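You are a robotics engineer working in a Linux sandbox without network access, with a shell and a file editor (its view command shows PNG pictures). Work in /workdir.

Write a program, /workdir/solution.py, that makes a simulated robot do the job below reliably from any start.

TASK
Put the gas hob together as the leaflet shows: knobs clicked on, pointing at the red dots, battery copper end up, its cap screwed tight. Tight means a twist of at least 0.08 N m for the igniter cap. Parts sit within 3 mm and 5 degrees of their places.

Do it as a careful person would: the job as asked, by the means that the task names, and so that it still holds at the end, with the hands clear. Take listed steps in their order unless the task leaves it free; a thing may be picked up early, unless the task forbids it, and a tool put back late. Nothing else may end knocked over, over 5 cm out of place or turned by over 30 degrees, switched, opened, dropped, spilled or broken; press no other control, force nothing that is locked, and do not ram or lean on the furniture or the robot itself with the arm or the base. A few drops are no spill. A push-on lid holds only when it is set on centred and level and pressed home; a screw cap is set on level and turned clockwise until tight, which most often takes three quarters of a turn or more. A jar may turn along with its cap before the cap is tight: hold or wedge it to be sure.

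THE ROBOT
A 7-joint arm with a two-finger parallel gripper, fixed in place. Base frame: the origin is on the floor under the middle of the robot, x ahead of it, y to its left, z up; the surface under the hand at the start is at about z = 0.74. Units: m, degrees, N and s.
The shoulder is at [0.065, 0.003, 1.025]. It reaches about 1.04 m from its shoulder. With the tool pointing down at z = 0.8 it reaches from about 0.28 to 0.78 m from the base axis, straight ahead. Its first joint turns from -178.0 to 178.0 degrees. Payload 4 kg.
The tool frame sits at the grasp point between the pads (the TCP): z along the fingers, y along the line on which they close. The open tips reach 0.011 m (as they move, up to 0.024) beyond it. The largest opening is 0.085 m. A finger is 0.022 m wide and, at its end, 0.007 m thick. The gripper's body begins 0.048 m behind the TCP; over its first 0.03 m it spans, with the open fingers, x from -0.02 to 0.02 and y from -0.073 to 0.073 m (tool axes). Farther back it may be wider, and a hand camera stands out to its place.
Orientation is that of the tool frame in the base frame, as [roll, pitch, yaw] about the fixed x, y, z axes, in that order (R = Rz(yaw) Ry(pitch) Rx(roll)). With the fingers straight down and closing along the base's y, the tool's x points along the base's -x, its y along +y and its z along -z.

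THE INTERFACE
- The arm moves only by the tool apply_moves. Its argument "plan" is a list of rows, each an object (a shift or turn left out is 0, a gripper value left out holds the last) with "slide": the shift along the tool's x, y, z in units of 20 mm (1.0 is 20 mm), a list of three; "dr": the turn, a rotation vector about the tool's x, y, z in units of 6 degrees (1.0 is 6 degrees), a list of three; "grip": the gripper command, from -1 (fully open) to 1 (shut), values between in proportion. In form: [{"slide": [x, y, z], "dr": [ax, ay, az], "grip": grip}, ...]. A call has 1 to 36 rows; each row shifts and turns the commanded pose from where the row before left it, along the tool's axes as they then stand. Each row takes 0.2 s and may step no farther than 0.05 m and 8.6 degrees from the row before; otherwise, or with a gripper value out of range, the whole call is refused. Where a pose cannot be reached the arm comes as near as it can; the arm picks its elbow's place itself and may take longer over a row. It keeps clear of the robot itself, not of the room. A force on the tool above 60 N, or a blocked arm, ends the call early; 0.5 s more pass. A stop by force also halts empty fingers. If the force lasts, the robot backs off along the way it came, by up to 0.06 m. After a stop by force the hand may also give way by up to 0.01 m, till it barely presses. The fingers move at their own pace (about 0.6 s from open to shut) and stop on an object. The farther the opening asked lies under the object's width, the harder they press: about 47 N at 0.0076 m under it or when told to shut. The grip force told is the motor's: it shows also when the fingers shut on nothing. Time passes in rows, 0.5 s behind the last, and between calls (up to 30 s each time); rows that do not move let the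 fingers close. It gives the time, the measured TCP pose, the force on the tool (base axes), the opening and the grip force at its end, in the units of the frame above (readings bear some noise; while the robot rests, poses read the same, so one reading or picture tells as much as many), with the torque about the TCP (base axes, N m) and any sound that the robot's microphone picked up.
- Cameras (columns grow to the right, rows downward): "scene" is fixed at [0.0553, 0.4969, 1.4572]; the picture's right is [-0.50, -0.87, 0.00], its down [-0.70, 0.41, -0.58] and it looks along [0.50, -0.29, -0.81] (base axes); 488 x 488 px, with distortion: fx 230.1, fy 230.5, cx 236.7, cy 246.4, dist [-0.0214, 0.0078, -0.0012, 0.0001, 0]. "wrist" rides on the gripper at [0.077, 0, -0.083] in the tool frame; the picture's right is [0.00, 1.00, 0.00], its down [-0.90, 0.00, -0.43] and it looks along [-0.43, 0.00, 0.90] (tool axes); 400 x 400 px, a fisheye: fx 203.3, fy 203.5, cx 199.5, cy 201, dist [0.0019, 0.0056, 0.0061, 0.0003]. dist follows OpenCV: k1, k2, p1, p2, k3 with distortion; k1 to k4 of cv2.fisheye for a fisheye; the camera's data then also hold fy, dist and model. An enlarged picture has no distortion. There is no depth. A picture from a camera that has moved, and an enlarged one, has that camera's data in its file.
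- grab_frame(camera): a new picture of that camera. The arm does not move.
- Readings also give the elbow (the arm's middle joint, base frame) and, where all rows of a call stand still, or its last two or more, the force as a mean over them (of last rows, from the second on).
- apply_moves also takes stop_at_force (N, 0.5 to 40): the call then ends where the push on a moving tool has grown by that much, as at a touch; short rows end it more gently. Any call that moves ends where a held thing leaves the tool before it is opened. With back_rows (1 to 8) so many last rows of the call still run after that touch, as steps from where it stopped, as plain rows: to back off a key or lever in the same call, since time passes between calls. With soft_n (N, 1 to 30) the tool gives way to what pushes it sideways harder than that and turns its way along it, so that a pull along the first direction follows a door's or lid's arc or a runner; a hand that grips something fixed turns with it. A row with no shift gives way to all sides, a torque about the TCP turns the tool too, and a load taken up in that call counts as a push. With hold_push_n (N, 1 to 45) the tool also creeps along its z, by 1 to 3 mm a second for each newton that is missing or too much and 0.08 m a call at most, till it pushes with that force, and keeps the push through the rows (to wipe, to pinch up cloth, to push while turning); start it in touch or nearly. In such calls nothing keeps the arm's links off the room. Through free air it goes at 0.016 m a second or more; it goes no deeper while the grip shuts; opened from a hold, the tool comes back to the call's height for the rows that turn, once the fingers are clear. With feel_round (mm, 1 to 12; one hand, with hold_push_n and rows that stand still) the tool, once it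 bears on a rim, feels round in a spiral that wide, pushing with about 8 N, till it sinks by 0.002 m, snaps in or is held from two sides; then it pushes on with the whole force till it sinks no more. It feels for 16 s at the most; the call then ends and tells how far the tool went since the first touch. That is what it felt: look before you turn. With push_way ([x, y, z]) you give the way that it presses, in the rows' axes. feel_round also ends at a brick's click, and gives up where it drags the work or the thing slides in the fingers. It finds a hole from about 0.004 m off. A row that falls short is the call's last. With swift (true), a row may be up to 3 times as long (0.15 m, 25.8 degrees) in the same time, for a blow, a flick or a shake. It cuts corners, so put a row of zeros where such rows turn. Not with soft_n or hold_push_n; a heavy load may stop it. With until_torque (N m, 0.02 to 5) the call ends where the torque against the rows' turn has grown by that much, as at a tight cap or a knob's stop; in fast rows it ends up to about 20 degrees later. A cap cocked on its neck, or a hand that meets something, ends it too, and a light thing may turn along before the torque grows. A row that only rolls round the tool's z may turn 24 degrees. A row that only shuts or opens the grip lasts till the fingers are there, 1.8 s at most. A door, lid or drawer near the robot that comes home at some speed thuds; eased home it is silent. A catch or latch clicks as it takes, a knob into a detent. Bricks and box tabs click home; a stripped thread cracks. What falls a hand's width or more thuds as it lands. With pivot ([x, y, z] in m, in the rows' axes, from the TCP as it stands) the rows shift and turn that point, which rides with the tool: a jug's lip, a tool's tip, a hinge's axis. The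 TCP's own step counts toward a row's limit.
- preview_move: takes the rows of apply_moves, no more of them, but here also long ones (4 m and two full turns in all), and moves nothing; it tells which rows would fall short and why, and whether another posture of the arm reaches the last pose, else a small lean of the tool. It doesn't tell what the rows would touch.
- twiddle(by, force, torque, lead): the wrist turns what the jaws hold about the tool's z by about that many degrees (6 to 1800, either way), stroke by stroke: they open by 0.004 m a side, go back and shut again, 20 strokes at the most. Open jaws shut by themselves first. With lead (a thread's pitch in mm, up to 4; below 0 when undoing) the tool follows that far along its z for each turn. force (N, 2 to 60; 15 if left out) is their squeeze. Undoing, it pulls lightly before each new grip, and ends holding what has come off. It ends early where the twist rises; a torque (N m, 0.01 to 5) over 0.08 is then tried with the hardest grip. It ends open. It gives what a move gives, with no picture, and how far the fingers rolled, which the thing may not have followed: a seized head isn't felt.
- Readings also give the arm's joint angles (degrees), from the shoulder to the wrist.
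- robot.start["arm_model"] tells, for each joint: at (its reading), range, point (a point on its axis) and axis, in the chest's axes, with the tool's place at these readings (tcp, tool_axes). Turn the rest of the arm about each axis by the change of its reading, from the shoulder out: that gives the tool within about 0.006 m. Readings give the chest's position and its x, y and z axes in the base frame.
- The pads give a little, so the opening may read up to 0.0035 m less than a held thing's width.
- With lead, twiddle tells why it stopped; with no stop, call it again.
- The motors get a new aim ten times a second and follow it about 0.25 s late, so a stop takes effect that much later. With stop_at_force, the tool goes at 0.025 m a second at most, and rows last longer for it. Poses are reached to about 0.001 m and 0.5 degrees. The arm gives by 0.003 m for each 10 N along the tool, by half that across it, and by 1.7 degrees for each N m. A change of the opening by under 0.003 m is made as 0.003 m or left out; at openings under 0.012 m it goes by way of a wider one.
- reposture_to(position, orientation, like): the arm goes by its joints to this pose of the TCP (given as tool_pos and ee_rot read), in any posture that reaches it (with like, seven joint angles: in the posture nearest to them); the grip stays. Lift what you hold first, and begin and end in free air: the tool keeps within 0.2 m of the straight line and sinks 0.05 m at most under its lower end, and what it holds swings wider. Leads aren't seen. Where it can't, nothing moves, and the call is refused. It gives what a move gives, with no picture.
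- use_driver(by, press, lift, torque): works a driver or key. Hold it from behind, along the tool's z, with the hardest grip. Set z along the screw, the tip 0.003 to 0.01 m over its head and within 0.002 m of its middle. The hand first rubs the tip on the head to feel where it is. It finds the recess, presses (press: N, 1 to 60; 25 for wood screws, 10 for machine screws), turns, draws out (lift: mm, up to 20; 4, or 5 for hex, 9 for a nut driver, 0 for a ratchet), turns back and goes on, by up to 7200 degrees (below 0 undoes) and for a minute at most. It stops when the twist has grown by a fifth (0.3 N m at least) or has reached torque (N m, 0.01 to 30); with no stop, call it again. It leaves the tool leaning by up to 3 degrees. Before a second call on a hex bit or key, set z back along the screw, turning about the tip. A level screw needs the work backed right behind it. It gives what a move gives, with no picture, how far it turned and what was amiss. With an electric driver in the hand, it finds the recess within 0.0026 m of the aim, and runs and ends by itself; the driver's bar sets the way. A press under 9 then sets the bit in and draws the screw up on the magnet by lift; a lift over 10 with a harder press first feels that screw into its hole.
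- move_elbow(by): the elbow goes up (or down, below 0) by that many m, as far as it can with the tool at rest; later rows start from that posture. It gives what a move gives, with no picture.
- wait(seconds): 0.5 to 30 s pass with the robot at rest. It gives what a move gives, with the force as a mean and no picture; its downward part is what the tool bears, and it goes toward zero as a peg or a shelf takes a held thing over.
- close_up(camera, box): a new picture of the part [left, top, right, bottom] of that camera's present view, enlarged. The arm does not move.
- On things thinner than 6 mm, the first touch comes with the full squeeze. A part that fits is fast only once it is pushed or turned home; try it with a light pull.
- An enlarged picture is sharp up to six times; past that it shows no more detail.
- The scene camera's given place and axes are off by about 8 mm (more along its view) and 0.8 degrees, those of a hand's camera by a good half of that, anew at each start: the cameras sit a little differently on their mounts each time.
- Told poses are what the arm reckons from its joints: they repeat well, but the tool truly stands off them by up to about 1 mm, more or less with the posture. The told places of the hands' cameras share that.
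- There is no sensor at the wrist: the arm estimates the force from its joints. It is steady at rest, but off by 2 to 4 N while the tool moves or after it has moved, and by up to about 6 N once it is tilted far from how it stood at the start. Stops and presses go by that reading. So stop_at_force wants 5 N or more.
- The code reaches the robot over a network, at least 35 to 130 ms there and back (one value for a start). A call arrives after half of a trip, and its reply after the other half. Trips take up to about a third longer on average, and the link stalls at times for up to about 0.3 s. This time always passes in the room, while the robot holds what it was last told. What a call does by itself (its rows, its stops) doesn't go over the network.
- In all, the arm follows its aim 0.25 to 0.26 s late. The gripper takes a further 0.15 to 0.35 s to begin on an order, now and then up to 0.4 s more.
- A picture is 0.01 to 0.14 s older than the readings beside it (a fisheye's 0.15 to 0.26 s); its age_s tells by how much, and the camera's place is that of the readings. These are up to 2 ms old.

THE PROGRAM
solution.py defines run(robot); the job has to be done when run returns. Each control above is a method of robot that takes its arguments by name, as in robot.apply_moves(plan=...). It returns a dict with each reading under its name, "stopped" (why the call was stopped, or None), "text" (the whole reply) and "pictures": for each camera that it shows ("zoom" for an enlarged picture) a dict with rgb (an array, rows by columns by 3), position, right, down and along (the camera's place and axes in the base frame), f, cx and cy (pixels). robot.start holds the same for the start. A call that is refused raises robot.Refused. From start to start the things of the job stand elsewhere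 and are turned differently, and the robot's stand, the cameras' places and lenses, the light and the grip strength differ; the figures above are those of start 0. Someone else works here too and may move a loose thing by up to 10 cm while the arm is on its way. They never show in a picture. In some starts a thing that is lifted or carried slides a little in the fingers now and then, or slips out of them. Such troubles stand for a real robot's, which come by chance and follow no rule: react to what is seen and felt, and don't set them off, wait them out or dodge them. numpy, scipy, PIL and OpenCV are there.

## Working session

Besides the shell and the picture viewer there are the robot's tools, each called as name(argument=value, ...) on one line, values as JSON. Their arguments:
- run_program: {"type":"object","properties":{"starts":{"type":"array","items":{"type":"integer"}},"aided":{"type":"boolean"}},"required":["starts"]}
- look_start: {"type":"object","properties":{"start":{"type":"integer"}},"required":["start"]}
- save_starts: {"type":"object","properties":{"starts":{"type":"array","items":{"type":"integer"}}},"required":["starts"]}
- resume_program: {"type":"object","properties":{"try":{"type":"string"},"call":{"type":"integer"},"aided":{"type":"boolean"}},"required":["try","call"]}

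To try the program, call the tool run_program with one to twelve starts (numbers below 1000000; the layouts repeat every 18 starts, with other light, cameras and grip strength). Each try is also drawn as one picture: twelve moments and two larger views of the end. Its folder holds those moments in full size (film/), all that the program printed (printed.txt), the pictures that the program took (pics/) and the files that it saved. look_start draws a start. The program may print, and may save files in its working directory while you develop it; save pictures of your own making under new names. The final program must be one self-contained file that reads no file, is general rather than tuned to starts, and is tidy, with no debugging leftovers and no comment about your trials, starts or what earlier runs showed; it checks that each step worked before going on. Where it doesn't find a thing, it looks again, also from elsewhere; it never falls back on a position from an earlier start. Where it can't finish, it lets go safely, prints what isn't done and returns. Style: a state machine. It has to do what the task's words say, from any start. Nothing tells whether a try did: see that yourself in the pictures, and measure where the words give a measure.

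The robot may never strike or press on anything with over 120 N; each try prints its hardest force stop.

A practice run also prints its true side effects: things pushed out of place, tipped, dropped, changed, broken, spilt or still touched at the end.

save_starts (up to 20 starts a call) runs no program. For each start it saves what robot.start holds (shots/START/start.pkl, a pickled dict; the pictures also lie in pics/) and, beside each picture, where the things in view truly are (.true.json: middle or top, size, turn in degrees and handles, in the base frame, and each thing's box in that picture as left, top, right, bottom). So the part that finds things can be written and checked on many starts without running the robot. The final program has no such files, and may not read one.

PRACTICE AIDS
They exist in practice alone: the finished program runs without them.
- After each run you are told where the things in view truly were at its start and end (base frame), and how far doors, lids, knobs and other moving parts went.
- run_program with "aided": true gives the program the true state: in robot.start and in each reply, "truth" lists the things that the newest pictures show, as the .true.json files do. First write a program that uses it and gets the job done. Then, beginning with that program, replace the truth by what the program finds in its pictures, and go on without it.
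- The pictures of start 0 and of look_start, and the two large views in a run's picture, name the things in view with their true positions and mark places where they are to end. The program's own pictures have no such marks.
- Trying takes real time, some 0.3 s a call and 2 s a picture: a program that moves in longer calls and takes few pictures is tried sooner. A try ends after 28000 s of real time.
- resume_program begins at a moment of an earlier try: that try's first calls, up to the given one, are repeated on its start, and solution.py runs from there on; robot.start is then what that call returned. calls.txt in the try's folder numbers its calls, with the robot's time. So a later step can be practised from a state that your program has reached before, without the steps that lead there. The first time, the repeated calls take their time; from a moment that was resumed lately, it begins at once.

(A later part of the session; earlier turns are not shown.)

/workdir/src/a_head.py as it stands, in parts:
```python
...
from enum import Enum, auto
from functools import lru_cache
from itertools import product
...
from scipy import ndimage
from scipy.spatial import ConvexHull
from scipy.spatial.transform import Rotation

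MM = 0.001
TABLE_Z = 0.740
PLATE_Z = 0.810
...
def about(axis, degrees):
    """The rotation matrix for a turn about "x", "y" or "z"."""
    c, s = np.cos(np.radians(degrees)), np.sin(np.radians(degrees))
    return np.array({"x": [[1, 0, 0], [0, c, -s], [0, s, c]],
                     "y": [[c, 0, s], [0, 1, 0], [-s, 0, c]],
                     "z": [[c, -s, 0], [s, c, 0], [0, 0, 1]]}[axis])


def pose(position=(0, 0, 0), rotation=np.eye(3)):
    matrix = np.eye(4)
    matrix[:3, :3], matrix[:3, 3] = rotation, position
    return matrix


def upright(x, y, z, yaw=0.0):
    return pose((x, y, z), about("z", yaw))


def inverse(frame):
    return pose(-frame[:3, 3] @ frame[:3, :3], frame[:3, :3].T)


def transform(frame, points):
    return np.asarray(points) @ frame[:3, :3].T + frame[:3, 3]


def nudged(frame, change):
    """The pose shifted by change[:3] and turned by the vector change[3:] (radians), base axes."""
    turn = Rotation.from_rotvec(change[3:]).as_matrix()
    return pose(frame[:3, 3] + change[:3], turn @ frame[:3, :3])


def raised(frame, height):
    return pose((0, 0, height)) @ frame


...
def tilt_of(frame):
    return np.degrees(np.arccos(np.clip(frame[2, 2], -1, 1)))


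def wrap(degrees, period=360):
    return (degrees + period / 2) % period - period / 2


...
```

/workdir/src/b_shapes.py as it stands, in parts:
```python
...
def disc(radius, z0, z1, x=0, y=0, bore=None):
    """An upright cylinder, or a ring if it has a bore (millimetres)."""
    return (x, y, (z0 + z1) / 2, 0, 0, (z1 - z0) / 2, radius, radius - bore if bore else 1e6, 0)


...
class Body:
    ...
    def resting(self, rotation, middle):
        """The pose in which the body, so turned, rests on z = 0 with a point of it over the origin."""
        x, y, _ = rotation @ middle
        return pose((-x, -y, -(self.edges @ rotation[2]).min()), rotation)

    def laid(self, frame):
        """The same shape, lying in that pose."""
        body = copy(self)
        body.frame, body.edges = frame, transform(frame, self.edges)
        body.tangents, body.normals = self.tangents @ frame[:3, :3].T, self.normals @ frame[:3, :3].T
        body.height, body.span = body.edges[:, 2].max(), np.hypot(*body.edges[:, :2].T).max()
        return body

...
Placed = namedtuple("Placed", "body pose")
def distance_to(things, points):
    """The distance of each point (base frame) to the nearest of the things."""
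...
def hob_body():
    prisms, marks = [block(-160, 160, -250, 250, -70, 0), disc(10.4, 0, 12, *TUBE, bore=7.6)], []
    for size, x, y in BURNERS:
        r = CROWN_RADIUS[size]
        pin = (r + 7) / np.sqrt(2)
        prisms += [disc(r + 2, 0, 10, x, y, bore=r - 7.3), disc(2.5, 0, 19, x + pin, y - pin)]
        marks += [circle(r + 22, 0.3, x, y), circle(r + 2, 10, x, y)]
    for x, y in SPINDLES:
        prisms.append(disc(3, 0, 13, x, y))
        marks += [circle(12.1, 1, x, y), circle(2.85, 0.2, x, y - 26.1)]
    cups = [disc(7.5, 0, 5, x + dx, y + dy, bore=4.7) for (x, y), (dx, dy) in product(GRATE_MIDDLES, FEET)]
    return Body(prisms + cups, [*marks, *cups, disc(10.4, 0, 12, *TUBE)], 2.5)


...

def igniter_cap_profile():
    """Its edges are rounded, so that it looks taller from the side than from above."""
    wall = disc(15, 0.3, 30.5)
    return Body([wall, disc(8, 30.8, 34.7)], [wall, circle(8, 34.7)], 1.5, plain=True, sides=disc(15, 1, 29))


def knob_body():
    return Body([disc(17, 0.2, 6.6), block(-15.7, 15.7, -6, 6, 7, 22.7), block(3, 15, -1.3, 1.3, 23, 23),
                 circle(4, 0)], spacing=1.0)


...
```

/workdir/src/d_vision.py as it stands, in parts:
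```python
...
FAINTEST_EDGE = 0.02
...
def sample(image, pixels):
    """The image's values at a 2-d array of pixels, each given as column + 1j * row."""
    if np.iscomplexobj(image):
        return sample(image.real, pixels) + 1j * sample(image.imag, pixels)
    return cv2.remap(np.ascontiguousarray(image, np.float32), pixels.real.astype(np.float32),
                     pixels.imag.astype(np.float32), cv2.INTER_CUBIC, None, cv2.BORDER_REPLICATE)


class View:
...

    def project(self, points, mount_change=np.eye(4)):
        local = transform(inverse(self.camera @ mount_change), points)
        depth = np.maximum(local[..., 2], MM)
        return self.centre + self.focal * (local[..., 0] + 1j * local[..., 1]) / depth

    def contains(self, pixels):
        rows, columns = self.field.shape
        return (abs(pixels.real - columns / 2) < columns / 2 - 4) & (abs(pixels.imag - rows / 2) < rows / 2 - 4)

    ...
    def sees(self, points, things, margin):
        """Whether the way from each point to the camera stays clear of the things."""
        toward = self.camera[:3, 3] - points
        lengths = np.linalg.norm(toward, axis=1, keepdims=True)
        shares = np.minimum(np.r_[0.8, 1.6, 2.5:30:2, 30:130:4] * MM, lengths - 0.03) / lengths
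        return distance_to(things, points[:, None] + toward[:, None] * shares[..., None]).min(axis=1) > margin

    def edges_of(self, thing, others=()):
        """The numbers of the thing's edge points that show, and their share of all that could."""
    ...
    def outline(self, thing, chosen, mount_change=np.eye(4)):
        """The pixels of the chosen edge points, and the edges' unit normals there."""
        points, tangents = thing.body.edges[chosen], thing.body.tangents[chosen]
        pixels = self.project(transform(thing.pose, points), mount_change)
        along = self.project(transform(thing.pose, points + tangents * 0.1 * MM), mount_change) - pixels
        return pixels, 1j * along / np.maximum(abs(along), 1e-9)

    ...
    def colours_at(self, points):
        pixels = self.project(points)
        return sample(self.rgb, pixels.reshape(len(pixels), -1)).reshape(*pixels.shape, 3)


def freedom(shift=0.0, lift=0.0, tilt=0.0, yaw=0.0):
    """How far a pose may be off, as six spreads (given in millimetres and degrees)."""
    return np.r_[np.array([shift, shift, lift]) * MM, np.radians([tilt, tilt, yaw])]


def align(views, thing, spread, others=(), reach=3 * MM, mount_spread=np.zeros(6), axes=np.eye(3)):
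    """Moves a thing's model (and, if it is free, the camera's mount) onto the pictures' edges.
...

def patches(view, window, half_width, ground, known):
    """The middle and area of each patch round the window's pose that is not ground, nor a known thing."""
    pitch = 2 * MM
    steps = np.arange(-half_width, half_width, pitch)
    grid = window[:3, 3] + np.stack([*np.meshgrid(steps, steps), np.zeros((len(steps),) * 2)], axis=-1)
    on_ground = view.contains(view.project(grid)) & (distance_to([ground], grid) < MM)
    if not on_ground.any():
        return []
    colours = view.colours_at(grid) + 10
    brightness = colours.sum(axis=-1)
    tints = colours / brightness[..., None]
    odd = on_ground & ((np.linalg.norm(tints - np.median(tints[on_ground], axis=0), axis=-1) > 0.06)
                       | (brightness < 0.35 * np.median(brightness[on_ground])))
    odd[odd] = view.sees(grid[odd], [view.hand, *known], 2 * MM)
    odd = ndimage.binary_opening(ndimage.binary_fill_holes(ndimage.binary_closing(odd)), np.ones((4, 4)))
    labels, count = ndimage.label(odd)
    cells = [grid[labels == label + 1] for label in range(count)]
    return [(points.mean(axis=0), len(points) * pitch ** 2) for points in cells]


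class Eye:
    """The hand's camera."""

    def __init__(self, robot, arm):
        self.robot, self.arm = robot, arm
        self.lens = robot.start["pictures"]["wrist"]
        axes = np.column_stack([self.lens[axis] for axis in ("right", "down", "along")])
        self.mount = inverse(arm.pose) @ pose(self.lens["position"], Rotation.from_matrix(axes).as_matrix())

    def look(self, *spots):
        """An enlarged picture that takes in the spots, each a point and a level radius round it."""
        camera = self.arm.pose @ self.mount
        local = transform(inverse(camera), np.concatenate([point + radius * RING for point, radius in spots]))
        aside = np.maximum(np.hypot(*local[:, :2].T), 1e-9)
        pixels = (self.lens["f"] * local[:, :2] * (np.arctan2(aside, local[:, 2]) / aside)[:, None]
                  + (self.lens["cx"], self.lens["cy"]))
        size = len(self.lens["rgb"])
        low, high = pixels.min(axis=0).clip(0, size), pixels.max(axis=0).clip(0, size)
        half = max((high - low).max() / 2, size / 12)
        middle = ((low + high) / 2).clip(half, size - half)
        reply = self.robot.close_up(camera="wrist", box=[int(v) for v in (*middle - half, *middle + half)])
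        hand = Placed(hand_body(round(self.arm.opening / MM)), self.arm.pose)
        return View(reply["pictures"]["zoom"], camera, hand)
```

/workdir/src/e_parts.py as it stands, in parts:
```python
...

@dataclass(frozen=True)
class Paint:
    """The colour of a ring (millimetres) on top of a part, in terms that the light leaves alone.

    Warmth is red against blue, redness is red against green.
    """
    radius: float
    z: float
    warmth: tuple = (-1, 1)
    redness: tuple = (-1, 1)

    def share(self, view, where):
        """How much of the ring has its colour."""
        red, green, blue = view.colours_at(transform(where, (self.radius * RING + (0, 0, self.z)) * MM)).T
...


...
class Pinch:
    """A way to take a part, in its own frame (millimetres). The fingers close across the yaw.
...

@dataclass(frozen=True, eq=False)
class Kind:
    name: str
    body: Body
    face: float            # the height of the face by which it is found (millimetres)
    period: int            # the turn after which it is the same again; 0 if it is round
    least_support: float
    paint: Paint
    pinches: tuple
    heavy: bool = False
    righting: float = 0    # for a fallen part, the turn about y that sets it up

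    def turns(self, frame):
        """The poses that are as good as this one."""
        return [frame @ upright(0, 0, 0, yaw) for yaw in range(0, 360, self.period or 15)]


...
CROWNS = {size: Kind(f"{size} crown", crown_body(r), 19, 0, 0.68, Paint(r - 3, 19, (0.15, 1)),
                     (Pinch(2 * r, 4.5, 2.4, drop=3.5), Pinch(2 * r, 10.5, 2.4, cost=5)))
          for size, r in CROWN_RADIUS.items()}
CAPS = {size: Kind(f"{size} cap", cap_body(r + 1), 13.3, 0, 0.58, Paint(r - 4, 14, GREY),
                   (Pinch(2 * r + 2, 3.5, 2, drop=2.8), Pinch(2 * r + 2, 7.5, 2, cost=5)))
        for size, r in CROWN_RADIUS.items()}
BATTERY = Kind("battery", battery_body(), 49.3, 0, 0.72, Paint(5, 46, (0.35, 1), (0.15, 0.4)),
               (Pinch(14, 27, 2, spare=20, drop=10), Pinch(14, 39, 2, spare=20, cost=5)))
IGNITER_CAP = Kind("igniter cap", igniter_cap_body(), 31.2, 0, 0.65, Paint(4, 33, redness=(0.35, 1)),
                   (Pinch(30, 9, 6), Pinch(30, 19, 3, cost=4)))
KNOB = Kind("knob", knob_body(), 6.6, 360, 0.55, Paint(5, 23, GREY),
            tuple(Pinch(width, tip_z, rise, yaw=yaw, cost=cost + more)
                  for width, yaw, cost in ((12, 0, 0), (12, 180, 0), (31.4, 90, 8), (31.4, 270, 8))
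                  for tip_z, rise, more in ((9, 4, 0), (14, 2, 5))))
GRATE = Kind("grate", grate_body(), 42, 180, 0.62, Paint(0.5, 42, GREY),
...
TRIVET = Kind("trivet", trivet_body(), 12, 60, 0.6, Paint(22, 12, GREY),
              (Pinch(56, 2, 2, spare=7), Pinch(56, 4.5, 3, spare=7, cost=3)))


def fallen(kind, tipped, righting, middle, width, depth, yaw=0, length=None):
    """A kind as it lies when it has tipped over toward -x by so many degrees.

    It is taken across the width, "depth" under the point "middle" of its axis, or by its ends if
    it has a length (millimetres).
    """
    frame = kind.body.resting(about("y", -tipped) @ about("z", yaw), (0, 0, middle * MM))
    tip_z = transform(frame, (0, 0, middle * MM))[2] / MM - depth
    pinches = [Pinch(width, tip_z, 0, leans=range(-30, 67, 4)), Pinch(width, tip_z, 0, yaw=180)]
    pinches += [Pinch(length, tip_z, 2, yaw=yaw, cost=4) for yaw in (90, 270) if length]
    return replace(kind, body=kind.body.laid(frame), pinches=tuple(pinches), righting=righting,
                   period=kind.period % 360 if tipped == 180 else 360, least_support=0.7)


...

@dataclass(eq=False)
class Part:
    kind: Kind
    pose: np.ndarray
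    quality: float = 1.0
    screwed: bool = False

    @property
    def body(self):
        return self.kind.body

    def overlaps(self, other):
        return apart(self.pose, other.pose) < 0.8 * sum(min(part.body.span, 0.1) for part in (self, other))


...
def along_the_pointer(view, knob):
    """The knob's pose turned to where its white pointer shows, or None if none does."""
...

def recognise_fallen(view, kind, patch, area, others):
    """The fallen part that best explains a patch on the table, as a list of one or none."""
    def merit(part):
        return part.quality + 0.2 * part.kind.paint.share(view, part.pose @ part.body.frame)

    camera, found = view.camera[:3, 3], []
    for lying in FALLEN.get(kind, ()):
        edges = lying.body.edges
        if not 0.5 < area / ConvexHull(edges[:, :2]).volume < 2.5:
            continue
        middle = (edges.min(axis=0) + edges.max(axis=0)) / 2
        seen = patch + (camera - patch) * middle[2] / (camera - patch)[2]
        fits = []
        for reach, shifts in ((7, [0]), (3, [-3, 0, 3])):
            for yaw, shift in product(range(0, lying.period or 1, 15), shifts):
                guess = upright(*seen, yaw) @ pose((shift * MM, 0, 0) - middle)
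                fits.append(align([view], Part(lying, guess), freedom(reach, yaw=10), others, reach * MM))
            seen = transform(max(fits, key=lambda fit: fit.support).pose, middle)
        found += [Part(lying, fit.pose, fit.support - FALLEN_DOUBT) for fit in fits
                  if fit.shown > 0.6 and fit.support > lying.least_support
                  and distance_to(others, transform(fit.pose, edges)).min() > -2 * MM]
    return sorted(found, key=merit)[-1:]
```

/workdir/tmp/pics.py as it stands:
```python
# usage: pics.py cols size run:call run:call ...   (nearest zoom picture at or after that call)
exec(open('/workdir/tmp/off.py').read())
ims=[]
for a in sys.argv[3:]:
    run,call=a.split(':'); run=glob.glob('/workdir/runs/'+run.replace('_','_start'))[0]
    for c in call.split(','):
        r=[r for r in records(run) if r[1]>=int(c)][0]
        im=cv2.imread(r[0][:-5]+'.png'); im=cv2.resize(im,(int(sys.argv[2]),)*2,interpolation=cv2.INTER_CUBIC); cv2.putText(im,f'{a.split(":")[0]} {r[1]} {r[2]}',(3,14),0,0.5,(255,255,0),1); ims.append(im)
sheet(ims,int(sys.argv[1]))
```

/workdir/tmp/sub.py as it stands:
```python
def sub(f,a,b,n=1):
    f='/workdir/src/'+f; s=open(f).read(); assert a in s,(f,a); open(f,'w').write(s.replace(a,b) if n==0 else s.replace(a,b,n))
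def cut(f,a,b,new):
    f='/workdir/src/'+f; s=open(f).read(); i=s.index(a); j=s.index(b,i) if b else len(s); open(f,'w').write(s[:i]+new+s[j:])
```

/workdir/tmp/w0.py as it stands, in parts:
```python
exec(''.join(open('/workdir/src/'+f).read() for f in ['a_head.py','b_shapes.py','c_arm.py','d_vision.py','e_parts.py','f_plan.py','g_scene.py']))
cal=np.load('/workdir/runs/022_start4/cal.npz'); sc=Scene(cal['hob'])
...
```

```bash
cd /workdir && sed -n '/^25[0-9] /,/^29[3] /p' runs/027_start8/log.txt | cut -c1-235 | head -90; grep "==== grate" runs/027_start8/log.txt
```

```text
250 apply plan=27 t650.5 [524.1, 378.7, 1079.0] [179.9, -21.9, 39.3] F [2.3, -0.2, 2.1] M [0.13, 0.25, 0.02] w 28.5 g 0.1 q [48, 24, 15, 74, -8, 61, 6]  
251 close_up {'box': [92, 19, 308, 235]}
   # choose -> PLAN 1.0s 
   # plan -> APPROACH 0.2s ==== grate at [0.7, 0.517, 0.74] fitting False pinch w6 yaw0 lean 30 cost 8.7
252 apply plan=13 t655.0 [696.0, 488.1, 838.4] [179.9, -29.9, 81.1] F [0.5, 1.3, 2.0] M [-0.15, 0.15, -0.14] w 28.5 g 0.0 q [26, 69, -9, 34, -17, 59, 59]  
253 close_up {'box': [78, 96, 316, 334]}
   # approach fit s0.89 v0.57 d [0.1, -0.7, 0.0] r [0.0, 0.0, 0.0]
   # approach -> GRIP 0.1s 
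254 apply plan=14 stop_at_force=6 t658.4 [695.6, 487.4, 788.2] [179.9, -29.9, 81.1] F [0.3, 0.3, 2.8] M [-0.05, 0.11, -0.04] w 28.5 g 0.0 q [26, 72, -10, 37, -18, 54, 62]  
255 apply plan=3 t660.0 [695.6, 487.4, 788.3] [179.9, -29.9, 81.1] F [0.4, 0.4, 2.6] M [0.05, 0.06, 0.05] w 6.1 g 48.2 q [26, 72, -10, 37, -18, 54, 62]  
   # grip -> CARRY 0.0s 
256 apply plan=30 t667.0 [683.3, 481.5, 836.9] [-175.4, -27.1, 78.9] F [0.3, 0.8, -2.8] M [-0.3, 0.18, -0.15] w 6.1 g 48.7 q [26, 71, -9, 29, -16, 67, 56] stopped in row 30: the arm was blocked; the commanded pose i [('stops so far', '
   # carry -> RECOVER 0.0s 
257 apply plan=6 t668.8 [693.7, 487.3, 886.6] [-178.5, -29.1, 80.4] F [-0.1, 0.6, -5.9] M [-0.18, 0.12, -0.18] w 6.1 g 47.9 q [27, 68, -10, 27, -16, 68, 56]  [('stops so far', '1')]
258 apply plan=27 stop_at_force=6 t675.5 [701.3, 489.6, 807.3] [178.4, -30.9, 81.9] F [0.9, 1.0, -5.8] M [-0.46, 0.15, -0.21] w 6.1 g 48.9 q [26, 71, -11, 37, -16, 54, 62]  [('stops so far', '1')]
259 apply plan=3 t678.0 [701.6, 489.4, 806.2] [178.4, -30.9, 81.9] F [1.2, 0.7, 2.8] M [-0.1, 0.19, -0.02] w 30.1 g 0.1 q [25, 71, -12, 37, -16, 54, 62]  [('stops so far', '1')]
260 apply plan=9 t680.4 [701.2, 489.2, 909.5] [178.4, -30.9, 81.9] F [1.2, 1.1, 0.5] M [0.04, 0.09, -0.05] w 30.1 g 0.0 q [26, 66, -11, 29, -15, 66, 56]  [('stops so far', '1')]
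261 apply plan=13 t683.5 [536.4, 364.8, 1079.2] [-180.0, -22.0, 37.2] F [2.5, 1.0, 1.8] M [-0.09, 0.43, 0.01] w 30.1 g 0.0 q [44, 24, 10, 74, -5, 60, 4]  [('stops so far', '1')]
262 close_up {'box': [120, 46, 279, 205]}
   # recover -> CHOOSE 1.3s [('grate', 0, 0.636, -0.349, 0.74, 0.97), ('grate', 0, 0.709, 0.52, 0.74, 0.95), ('trivet', 0, 0.31, -0.518, 0.74, 0.92)]
263 apply plan=3 t686.1 [528.0, 375.5, 1079.6] [-180.0, -22.0, 38.4] F [2.3, 1.8, 2.8] M [0.0, 0.42, -0.07] w 30.1 g 0.0 q [44, 24, 9, 74, -5, 60, 3]  [('stops so far', '1')]
264 close_up {'box': [91, 17, 306, 232]}
   # choose -> PLAN 3.1s 
   # plan -> APPROACH 0.2s ==== grate at [0.709, 0.519, 0.74] fitting False pinch w6 yaw90 lean 40 cost 12.0
265 apply plan=14 t692.7 [677.6, 524.5, 837.3] [179.7, -40.0, -8.6] F [2.0, 0.0, 2.3] M [0.19, 0.4, -0.06] w 30.1 g 0.0 q [62, 72, 34, 37, 4, 55, -66]  [('stops so far', '1')]
266 close_up {'box': [80, 116, 315, 351]}
   # approach fit s0.81 v0.68 d [-0.3, 0.2, 0.0] r [0.0, 0.0, 0.1]
   # approach -> GRIP 0.1s 
267 apply plan=14 stop_at_force=6 t696.1 [677.7, 524.1, 787.3] [179.7, -40.0, -8.6] F [4.0, 2.7, 1.9] M [-0.12, 0.49, -0.37] w 30.1 g 0.0 q [62, 76, 34, 38, 4, 51, -69]  [('stops so far', '1')]
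268 apply plan=3 t697.7 [677.7, 524.2, 787.4] [179.7, -40.0, -8.6] F [4.1, 2.9, 2.6] M [-0.13, 0.77, -0.33] w 6.1 g 48.3 q [62, 76, 34, 38, 4, 51, -68]  [('stops so far', '1')]
   # grip -> CARRY 0.0s 
269 apply plan=30 t704.2 [679.8, 523.5, 906.3] [179.8, -40.1, -8.7] F [2.2, 1.8, -3.2] M [0.03, 0.93, -0.3] w 6.1 g 48.5 q [61, 68, 34, 33, 4, 62, -63]  [('stops so far', '1')]
270 apply plan=15 t707.8 [259.1, 590.6, 905.9] [-179.8, -40.1, 0.0] F [2.8, 2.3, -4.2] M [-0.1, 0.7, -0.28] w 6.1 g 47.9 q [110, 54, 42, 72, 8, 57, -88]  [('stops so far', '1')]
   # carry -> AIM 0.0s 
271 close_up {'box': [55, 89, 341, 375]}
   # held s0.91 v0.66 d [-0.2, 0.4, -0.6] r [0.1, -0.1, -0.1]
   # aim -> SEAT 0.1s 
272 apply plan=32 stop_at_force=6 t714.9 [260.2, 590.2, 786.1] [179.7, -40.6, 0.2] F [1.8, 1.6, -1.2] M [-0.03, 0.3, -0.13] w 6.1 g 48.0 q [109, 64, 38, 75, 10, 47, -96]  [('stops so far', '1')]
   # seat -> LET_GO 0.0s height left -1.6
273 apply plan=3 t716.5 [259.5, 589.5, 785.2] [179.8, -39.8, 0.1] F [2.0, 1.8, 2.3] M [0.06, 0.45, -0.23] w 30.1 g 0.1 q [108, 64, 37, 75, 9, 47, -96]  [('stops so far', '1')]
274 apply plan=6 t718.2 [259.4, 589.8, 835.1] [179.8, -39.8, 0.1] F [1.6, 2.5, 2.6] M [-0.07, 0.51, -0.24] w 30.1 g 0.0 q [108, 59, 38, 75, 10, 51, -94]  [('stops so far', '1')]
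   # let_go -> CHOOSE 0.0s 
275 apply plan=36 t726.0 [640.9, -153.5, 1052.7] [-179.8, -16.4, -26.0] F [2.5, 1.5, 1.4] M [-0.06, 0.34, -0.02] w 30.1 g 0.1 q [3, 30, 29, 70, -14, 67, -2]  [('stops so far', '1')]
276 apply plan=8 t728.1 [574.2, -310.9, 1079.6] [179.9, -16.4, -31.2] F [1.6, 1.8, 1.7] M [-0.03, 0.25, -0.08] w 30.1 g 0.0 q [-15, 30, 30, 66, -17, 72, 11]  [('stops so far', '1')]
277 repos  t730.2 [573.3, -310.6, 1080.0] [179.9, -16.4, -31.3] F [1.6, 1.5, 1.0] M [-0.23, 0.09, -0.12] w 30.1 g 0.2 q [-30, 28, 1, 65, -1, 70, 0]  [('stops so far', '1')]
278 close_up {'box': [86, 48, 311, 273]}
   # choose -> PLAN 5.0s 
   # plan -> APPROACH 0.1s ==== grate at [0.636, -0.349, 0.74] fitting True pinch w30 yaw135 lean 0 cost 1.1
279 apply plan=10 t738.1 [636.6, -349.0, 835.9] [-179.9, 0.1, -48.6] F [1.4, 1.6, 0.3] M [-0.22, 0.09, -0.09] w 49.9 g 0.0 q [-30, 62, 5, 43, -5, 76, -15]  [('stops so far', '1')]
280 close_up {'box': [69, 46, 327, 304]}
   # approach fit s0.91 v0.78 d [0.1, -0.6, 0.0] r [0.0, 0.0, -0.0]
   # approach -> GRIP 0.1s 
281 apply plan=14 stop_at_force=6 t741.5 [636.2, -349.5, 784.7] [-179.9, 0.1, -48.6] F [2.9, 1.7, 0.8] M [-0.33, 0.36, 0.05] w 49.9 g 0.0 q [-30, 65, 5, 46, -5, 70, -15]  [('stops so far', '1')]
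282 apply plan=3 t743.6 [636.3, -349.5, 786.0] [-179.9, 0.1, -48.6] F [1.3, 2.4, 1.3] M [-0.25, 0.3, -0.01] w 30.1 g 48.4 q [-30, 64, 5, 46, -5, 70, -15]  [('stops so far', '1')]
   # grip -> CARRY 0.0s 
283 apply plan=30 t750.2 [637.0, -349.6, 905.0] [-179.9, 0.2, -48.6] F [1.2, 2.4, -4.9] M [-0.27, 0.02, -0.1] w 30.1 g 48.3 q [-30, 59, 6, 35, -5, 86, -16]  [('stops so far', '1')]
284 apply plan=22 t755.1 [499.7, 194.9, 904.3] [-180.0, -0.2, -45.1] F [2.6, -0.3, -5.1] M [0.19, 0.24, 0.02] w 30.1 g 47.8 q [24, 31, 0, 92, 0, 57, -69]  [('stops so far', '1')]
   # carry -> AIM 0.0s 
285 close_up {'box': [39, 25, 356, 342]}
   # held s0.78 v0.77 d [0.0, 0.1, -0.6] r [-0.0, 0.2, 0.1]
   # hob_as_seen fit s0.76 v0.54 d [0.1, -0.3, 0.0] r [0.0, 0.0, 0.1]
   # aim -> SEAT 0.6s 
286 apply plan=14 stop_at_force=6 t759.3 [499.8, 194.7, 856.0] [-180.0, 0.2, -45.1] F [1.5, 1.3, -3.8] M [-0.07, 0.0, 0.01] w 30.1 g 48.3 q [23, 35, -1, 95, 0, 50, -69] stopped in row 14: the force on the tool changed by as much  [('st
   # seat -> LET_GO 0.0s height left -0.6
287 apply plan=3 t760.9 [499.8, 194.6, 855.9] [-180.0, 0.2, -45.2] F [1.7, 2.7, 1.3] M [-0.31, 0.07, 0.09] w 50.4 g 0.1 q [23, 35, -1, 95, 0, 50, -69]  [('stops so far', '1')]
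288 apply plan=6 t762.6 [499.5, 194.6, 906.5] [-179.9, 0.2, -45.2] F [2.2, 0.6, 0.5] M [0.0, 0.37, 0.02] w 50.4 g 0.1 q [23, 31, -1, 92, 0, 57, -69]  [('stops so far', '1')]
   # let_go -> CHECK 0.0s 
289 close_up {'box': [63, 35, 334, 306]}
   # hob_as_seen fit s0.81 v0.36 d [-0.3, 0.2, -0.1] r [0.0, 0.0, 0.0]
   # check -> CHOOSE 0.1s 
290 apply plan=19 t767.2 [277.1, 558.7, 1079.4] [179.9, -14.5, 69.0] F [2.0, 1.1, 0.5] M [0.15, 0.28, 0.0] w 50.4 g 0.1 q [54, 33, -30, 62, 18, 75, -11]  [('stops so far', '1')]
291 repos  t769.3 [278.3, 559.1, 1080.3] [-180.0, -14.3, 69.0] F [2.1, 2.1, 0.3] M [-0.25, 0.27, -0.14] w 50.4 g 0.1 q [68, 30, -2, 62, 1, 74, 0]  [('stops so far', '1')]
292 close_up {'box': [86, 56, 311, 280]}
   # choose -> CHOOSE 2.3s 
   # choose -> SURVEY 0.0s 
293 apply plan=13 t774.8 [310.2, 214.3, 1079.2] [179.9, 0.0, 40.4] F [1.3, 1.9, 0.8] M [-0.2, 0.07, -0.04] w 50.4 g 0.1 q [48, 2, 8, 98, 0, 80, 0]  [('stops so far', '1')]
   # plan -> APPROACH 0.2s ==== grate at [0.7, 0.517, 0.74] fitting False pinch w6 yaw0 lean 30 cost 8.7
   # plan -> APPROACH 0.2s ==== grate at [0.709, 0.519, 0.74] fitting False pinch w6 yaw90 lean 40 cost 12.0
   # plan -> APPROACH 0.1s ==== grate at [0.636, -0.349, 0.74] fitting True pinch w30 yaw135 lean 0 cost 1.1
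```

View /workdir/runs/027_start8/film.png

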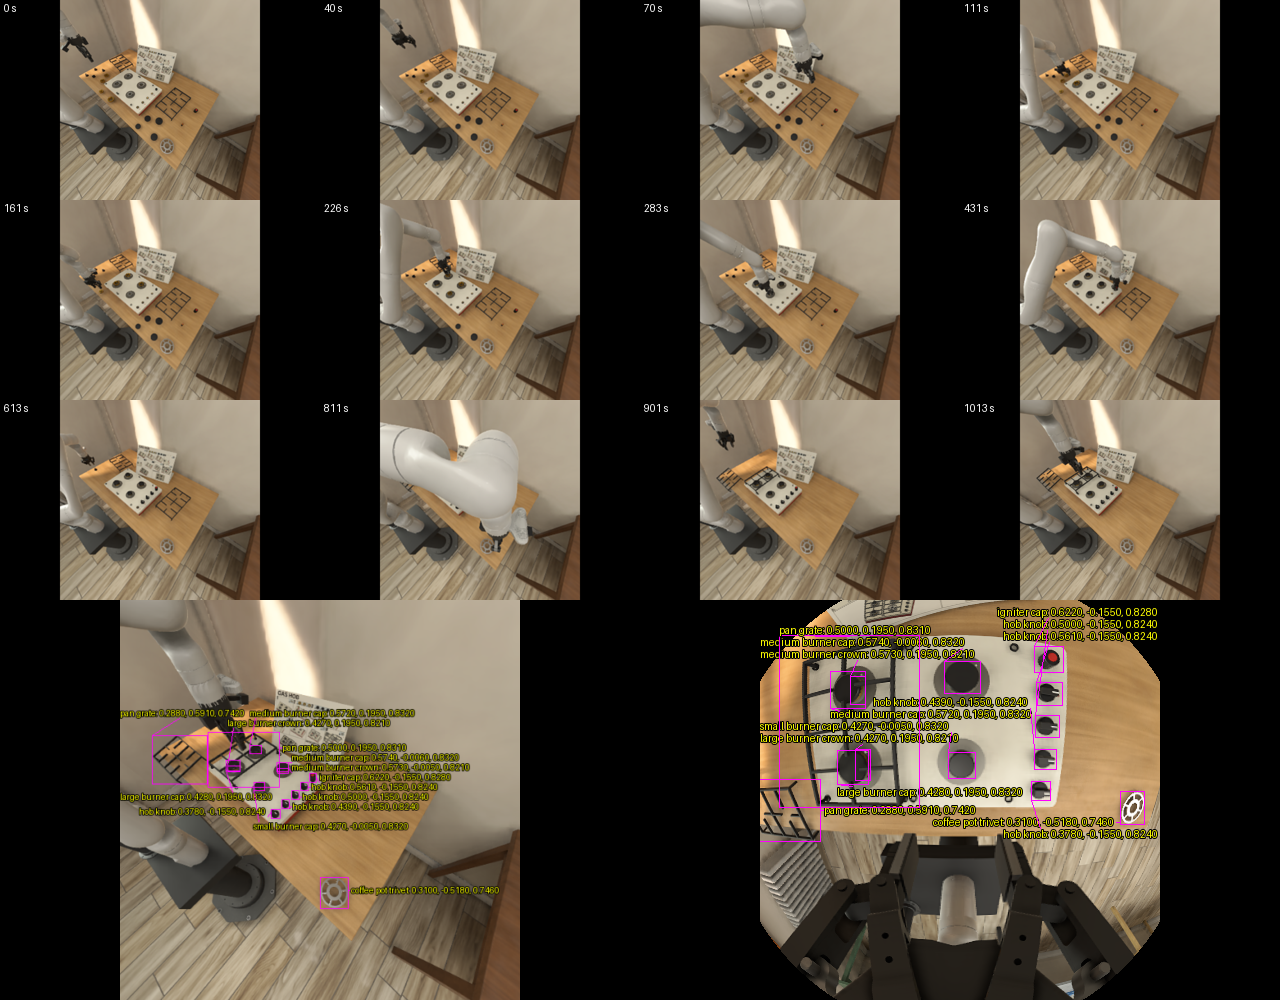

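```bash
cd /workdir && sed -n '/^28[6-9] /,/^314 /p' runs/027_start13/log.txt | sed 's/\[(.stops so far.*//' | cut -c1-215 | tail -52;  python tmp/pics.py 4 380 027_13:303,310,312 027_10:45,50 027_6:251,253,255
```

```text
   # held s0.63 v0.70 d [-3.4, 0.2, -6.6] r [-0.2, 5.4, 0.1]
   # hob_as_seen fit s0.60 v0.51 d [-0.0, 0.2, -0.1] r [0.0, 0.0, 0.0]
290 apply plan=3 t762.7 [475.2, -55.2, 910.2] [-180.0, -15.1, -0.1] F [0.5, -1.5, -7.3] M [0.17, 0.2, -0.01] w 6.1 g 46.3 q [-17, 16, -10, 118, 1, 30, 8]  
   # aim -> AIM 0.6s 
291 close_up {'box': [46, 39, 348, 341]}
   # held s0.52 v0.62 d [0.0, 0.0, 1.1] r [0.2, 0.1, 0.0]
   # hob_as_seen fit s0.68 v0.43 d [-0.0, -0.2, -0.0] r [0.0, 0.0, 0.0]
   # aim -> SEAT 0.5s 
292 apply plan=15 stop_at_force=6 t767.2 [475.1, -54.8, 861.3] [179.9, -15.4, -0.1] F [0.2, -1.7, -5.4] M [0.19, -0.04, 0.11] w 6.1 g 46.2 q [-16, 22, -8, 123, 2, 20, 6] stopped in row 15: the force on the tool chan
   # seat -> LET_GO 0.0s height left 1.0
293 apply plan=3 t769.0 [475.0, -54.8, 861.3] [179.9, -15.4, -0.1] F [0.1, -2.1, 0.4] M [0.27, -0.1, 0.05] w 30.0 g 0.1 q [-16, 22, -8, 123, 2, 20, 6]  
294 apply plan=6 t770.8 [475.0, -55.4, 911.3] [179.9, -15.4, -0.1] F [1.2, -2.7, -1.8] M [0.3, 0.07, -0.05] w 30.0 g 0.0 q [-17, 16, -9, 119, 1, 30, 8]  
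   # let_go -> CHECK 0.0s 
295 close_up {'box': [67, 57, 327, 316]}
   # hob_as_seen fit s0.72 v0.34 d [-0.2, -0.1, -0.1] r [0.0, 0.0, -0.0]
   # check -> CHOOSE 0.2s 
296 apply plan=19 t775.5 [312.8, -544.0, 1081.0] [-179.9, -15.9, -65.2] F [-0.5, -0.3, 0.1] M [-0.06, 0.0, -0.02] w 30.0 g 0.1 q [-55, 29, 18, 65, -11, 72, 7]  
297 close_up {'box': [127, 95, 269, 237]}
   # choose -> PLAN 0.3s 
   # plan -> APPROACH 0.1s ==== trivet at [0.335, -0.594, 0.74] fitting True pinch w56 yaw0 lean 0 cost 3.6
298 apply plan=10 t778.8 [335.2, -593.8, 823.2] [-180.0, 0.0, -82.4] F [-0.1, 0.0, -0.5] M [-0.04, -0.11, -0.01] w 62.8 g 0.0 q [-58, 59, 19, 52, -17, 71, -9]  
299 close_up {'box': [114, 110, 279, 275]}
   # approach fit s0.76 v1.00 d [-0.4, 0.0, 0.0] r [0.0, 0.0, -0.0]
   # approach -> GRIP 0.1s 
300 apply plan=17 stop_at_force=6 t782.9 [334.9, -593.3, 762.6] [-180.0, 0.0, -82.4] F [-0.5, -1.4, 1.2] M [0.13, -0.18, 0.05] w 62.8 g 0.0 q [-58, 63, 18, 55, -18, 64, -8]  
301 apply plan=3 t784.7 [334.8, -593.3, 762.6] [-180.0, 0.0, -82.4] F [-0.8, -1.2, 0.9] M [0.08, -0.2, 0.02] w 56.1 g 44.9 q [-58, 63, 18, 55, -18, 64, -8]  
   # grip -> CARRY 0.0s 
302 apply plan=7 t786.7 [335.7, -593.6, 889.7] [-180.0, 0.0, -82.4] F [-0.2, -0.7, -2.8] M [0.1, -0.13, -0.01] w 56.1 g 45.2 q [-59, 56, 19, 47, -16, 79, -10]  
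303 apply plan=19 t791.1 [425.2, -54.1, 888.5] [-179.9, 0.1, -29.8] F [0.4, -1.0, -2.5] M [0.03, -0.02, -0.09] w 56.1 g 45.2 q [-6, 20, 3, 114, -2, 45, -19]  
   # carry -> AIM 0.0s 
304 close_up {'box': [87, 97, 306, 316]}
   # held s0.75 v0.80 d [-0.2, -0.2, 0.2] r [0.1, -0.0, -0.5]
   # hob_as_seen fit s0.64 v0.13 d [0.1, -0.4, -0.0] r [0.0, 0.0, -0.0]
   # aim -> SEAT 0.6s 
305 apply plan=8 stop_at_force=6 t794.0 [426.1, -54.4, 871.4] [-179.9, 0.1, -29.8] F [0.1, -0.8, -3.8] M [0.15, -0.14, -0.21] w 56.1 g 44.8 q [-6, 22, 3, 116, -2, 42, -19] stopped in row 8: the force on the tool cha
306 apply plan=12 hold_push_n=10 push_way=[0.0017453283658983086, 0.0017453257076118804, 0.9999969538288951] feel_round=3 t811.5 [424.6, -54.9, 862.0] [180.0, -0.5, -31.3] F [2.4, -3.2, 4.8] M [0.25, -0.07, -0.15] w
   # seat -> LET_GO 0.0s height left -4.7
307 apply plan=3 t813.9 [424.6, -54.8, 861.5] [179.9, -0.4, -31.2] F [1.1, -0.7, -1.8] M [0.05, 0.12, -0.06] w 62.4 g 0.1 q [-6, 23, 4, 117, -2, 40, -20]  
308 apply plan=6 t815.7 [422.7, -54.1, 908.9] [179.9, 0.0, -30.7] F [0.7, -0.8, -2.2] M [0.07, 0.07, -0.13] w 62.8 g 0.0 q [-5, 18, 4, 113, -2, 49, -20]  
   # let_go -> CHECK 0.0s 
309 close_up {'box': [103, 93, 287, 277]}
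   # hob_as_seen fit s0.84 v0.09 d [0.1, -0.3, -0.2] r [0.0, 0.0, 0.0]
   # check -> CHECK 0.2s 
310 apply plan=13 t819.3 [397.7, -50.6, 909.8] [179.9, -3.1, 41.5] F [0.3, -0.6, -1.8] M [0.01, 0.01, -0.07] w 62.8 g 0.1 q [-20, 14, -11, 119, 0, 45, 51]  
311 close_up {'box': [126, 83, 311, 268]}
   # hob_as_seen fit s0.83 v0.07 d [-0.0, -0.1, 0.1] r [0.0, 0.0, 0.1]
   # check -> CHOOSE 0.3s 
312 apply plan=10 t822.3 [395.1, -50.4, 1080.4] [179.9, -3.1, -8.3] F [1.0, -1.6, -2.0] M [0.16, 0.06, -0.05] w 62.8 g 0.0 q [-14, 2, -6, 98, 0, 77, 0]  
313 close_up {'box': [103, 50, 292, 238]}
   # choose -> CHOOSE 0.3s 
   # choose -> SURVEY 0.0s 
314 apply plan=9 t825.1 [342.5, 169.8, 1079.9] [-180.0, 0.1, 30.9] F [0.4, -2.6, -1.1] M [0.32, -0.11, -0.12] w 62.8 g 0.1 q [8, 4, -25, 97, 2, 80, -2]  
```

View /workdir/tmp/m.png

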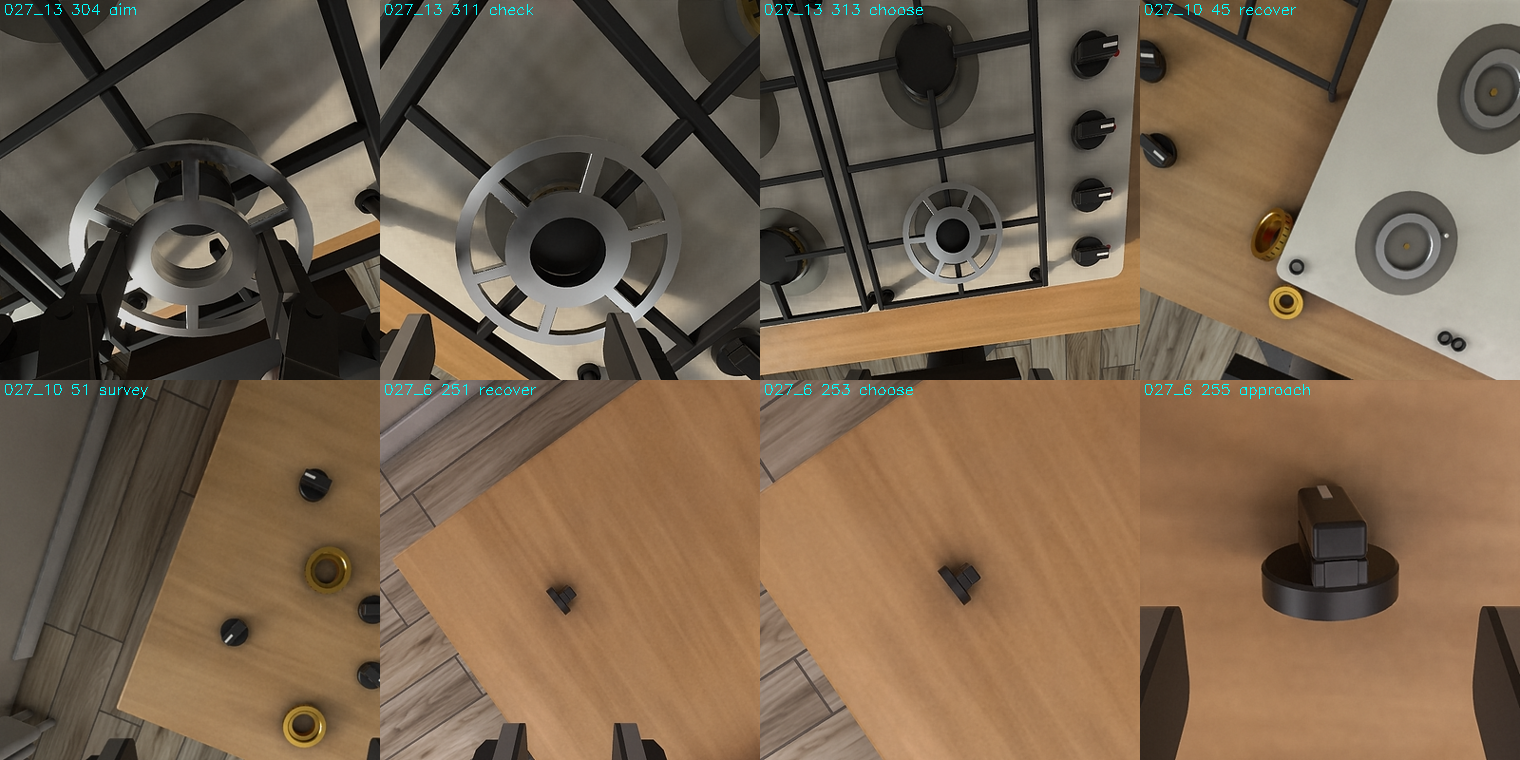

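```bash
cd /workdir && mkdir -p old && cp -r src old/src_027
cat > tmp/ed.py <<'E'
exec(open('/workdir/tmp/sub.py').read())
sub('b_shapes.py','''        prisms.append(disc(3, 0, 13, x, y))
''','''        prisms += [disc(3, 0, 13, x, y), disc(12.1, 0, 1, x, y)]
''')
cut('d_vision.py','def patches(','class Eye','''def best_shift(views, thing, shifts):
    """The shift that lays the thing's outline best on the pictures' edges, as (score, pose)."""
    middle, scores = thing.pose[:3, 3], np.zeros(len(shifts))
    for view in views:
        chosen, _ = view.edges_of(thing)
        if len(chosen):
            pixels, normals = view.outline(thing, chosen[::len(chosen) // 80 + 1])
            moves = view.project(middle + shifts) - view.project(middle)
            scores += (sample(view.soft_field, pixels + moves[:, None]) * normals.conj() ** 2).real.mean(axis=1)
    return scores.max(), pose(shifts[scores.argmax()]) @ thing.pose


def patches(view, window, half_width, ground, known):
    """The middle and area of each patch round the window's pose that is not ground, nor a known thing."""
    pitch = 2 * MM
    steps = np.arange(-half_width, half_width, pitch)
    grid = window[:3, 3] + np.stack([*np.meshgrid(steps, steps), np.zeros((len(steps),) * 2)], axis=-1)
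    on_ground = view.contains(view.project(grid)) & (distance_to([ground], grid) < MM)
    if not on_ground.any():
        return []
    colours = view.colours_at(grid) + 10
    brightness = colours.sum(axis=-1)
    tints = colours / brightness[..., None]
    odd = on_ground & ((np.linalg.norm(tints - np.median(tints[on_ground], axis=0), axis=-1) > 0.06)
                       | (brightness < 0.35 * np.median(brightness[on_ground])))
    odd[odd] = view.sees(grid[odd] + (0, 0, 2 * MM), [view.hand, *known], 2 * MM)
    odd = ndimage.binary_opening(ndimage.binary_fill_holes(ndimage.binary_closing(odd)), np.ones((4, 4)))
    labels, count = ndimage.label(odd)
    cells = [grid[labels == label + 1] for label in range(count)]
    return [(points.mean(axis=0), len(points) * pitch ** 2) for points in cells]


''')
sub('d_vision.py','''    def project(self''','''    @cached_property
    def soft_field(self):
        """The edges, all made equally strong and then blurred, for a coarse search."""
        even = self.field / (abs(self.field) + 4 * FAINTEST_EDGE ** 2)
        return cv2.GaussianBlur(even.real, (0, 0), 3) + 1j * cv2.GaussianBlur(even.imag, (0, 0), 3)

    def project(self''')
sub('a_head.py','from functools import lru_cache','from functools import cached_property, lru_cache')
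sub('a_head.py','from scipy.spatial import ConvexHull\n','')
sub('e_parts.py','''@dataclass(frozen=True, eq=False)
class Kind:''','''@dataclass(frozen=True)
class Waist:
    """Where a fallen part is taken: across its axis, at a height of its own frame (millimetres)."""
    z: float
    width: float
    settles: float = 0     # the greatest tilt from which the part settles upright by itself


@dataclass(frozen=True, eq=False)
class Kind:''')
sub('e_parts.py','''    heavy: bool = False
''','''    waist: Waist = None
    heavy: bool = False
''')
sub('e_parts.py','Pinch(2 * r, 10.5, 2.4, cost=5)))','Pinch(2 * r, 10.5, 2.4, cost=5)),\n                     Waist(13.5, 2 * r, 68))')
sub('e_parts.py','Pinch(2 * r + 2, 7.5, 2, cost=5)))','Pinch(2 * r + 2, 7.5, 2, cost=5)),\n                   Waist(10, 2 * r + 2, 68))')
sub('e_parts.py','Pinch(14, 39, 2, spare=20, cost=5)))','Pinch(14, 39, 2, spare=20, cost=5)), Waist(25, 14))')
sub('e_parts.py','Pinch(30, 19, 3, cost=4)))','Pinch(30, 19, 3, cost=4)), Waist(16, 30))')
sub('e_parts.py','(14, 2, 5))))','(14, 2, 5))),\n            Waist(3.5, 34, 45))')
sub('e_parts.py','(Pinch(56, 2, 2, spare=7), Pinch(56, 4.5, 3, spare=7, cost=3))','(Pinch(56, 2, 2, spare=7, drop=5), Pinch(56, 4.5, 3, spare=7, cost=3, drop=2.5))')
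cut('e_parts.py','def fallen(','@dataclass(eq=False)\nclass Part','')
sub('e_parts.py','    screwed: bool = False\n','')
cut('e_parts.py','def recognise_fallen(',None,'''def recognise_in_any_pose(views, kind, spot, others):
    """The part of a kind that lies in whatever way round the spot, on its level or over it; or None."""
    def merit(fit):
        return fit.support + 0.15 * max(kind.paint.share(view, fit.pose) for view in views)

    body = kind.body
    shifts = np.array(list(product(range(-24, 25, 3), range(-24, 25, 3), range(0, 29, 4)))) * MM
    rotations = [about("z", yaw) @ about("y", tilt) @ about("z", roll - yaw) for tilt in range(0, 181, 15)
                 for yaw in range(0, 360, round(15 / max(np.sin(np.radians(tilt)), 0.01)))
                 for roll in range(0, kind.period // 2 or 1, 30)]
    guesses = [best_shift(views, Placed(body, pose(spot) @ body.resting(rotation, (0, 0, body.height / 2))), shifts)
               for rotation in rotations]
    fits = [align(views, Placed(body, guess), freedom(3, 3, 8, 8), others, 4 * MM)
            for _, guess in sorted(guesses, key=lambda guess: -guess[0])[:40]]
    fits = [fit for fit in fits if fit.shown > 0.5 and fit.support > 0.55
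            and abs(distance_to(others, transform(fit.pose, body.edges)).min()) < 6 * MM]
    if not fits:
        return None
    frame = settled(body, max(fits, key=merit).pose)
    if tilt_of(frame) > 15:
        return fallen(kind, frame)
    frame = along_the_pointer(views[0], frame) if kind is KNOB else frame
    return None if frame is None else Part(kind, frame)


def settled(body, frame):
    """A measured pose made level, and put on the table or the plate, where it nearly is so."""
    axis = frame[:3, 2]
    if abs(wrap(tilt_of(frame), 180)) < 5:
        frame = nudged(frame, np.r_[0, 0, 0, np.cross(axis, (0, 0, np.sign(axis[2])))])
    foot = transform(frame, body.edges)[:, 2].min()
    return raised(frame, sum(z - foot for z in (TABLE_Z, PLATE_Z) if abs(z - foot) < 3 * MM))


def fallen(kind, frame):
    """A part that lies in this pose, as a kind of its own whose top has tipped over toward -x.

    What can't be turned up at once is first laid on its side.
    """
    waist, tipped = kind.waist, tilt_of(frame)
    upside_down = tipped > 175
    across = frame[:2, 1] if upside_down else -frame[:2, 2]
    middle = transform(frame, (0, 0, waist.z * MM))
    foot = transform(frame, kind.body.edges)[:, 2].min()
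    base = upright(*middle[:2], foot, np.degrees(np.arctan2(across[1], across[0])))
    tip_z = max((middle[2] - foot) / MM - 7, 1.5)
    pinches = (Pinch(waist.width, tip_z, 0, leans=range(-30, 67, 4)), Pinch(waist.width, tip_z, 0, yaw=180))
    if abs(tipped - 90) < 8 and kind.body.height > waist.width * MM:
        pinches += tuple(Pinch(kind.body.height / MM, tip_z, 2, yaw=yaw, back=back, cost=4 + back)
                         for yaw, back in product((90, 270), (0, 7)))
    righting = max(tipped - waist.settles, min(tipped, 50))
    return Part(replace(kind, body=kind.body.laid(inverse(base) @ frame), pinches=pinches, least_support=0.55,
                        period=kind.period // 2 if upside_down else 360,
                        righting=righting if righting < 115 else 70), base)
''')
cut('b_shapes.py','def igniter_cap_profile','def knob_body','')
E
python tmp/ed.py; grep -n "astray\|screwed" src/*.py
```

```text
src/g_scene.py:11:        self.astray = set()    # the kinds of which a part may have fallen
src/g_scene.py:40:            for ground, z in [(self.table, TABLE_Z)] + [(hob, PLATE_Z)] * (kind in self.astray):
src/g_scene.py:43:        if self.astray:
src/g_scene.py:46:            for patch, kind in product(unknown, self.astray):
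src/h_job.py:92:            self.scene.astray.add(self.step.kind)
src/h_job.py:151:        if self.part.screwed:
src/h_job.py:281:            self.scene.astray &= {step.kind for step in self.scene.steps_left}
src/h_job.py:286:            self.scene.loose.append(Part(kind, fit.pose, screwed=self.step.fastening is Fastening.SCREW))
src/h_job.py:310:        self.scene.astray.add(self.step.kind)
```

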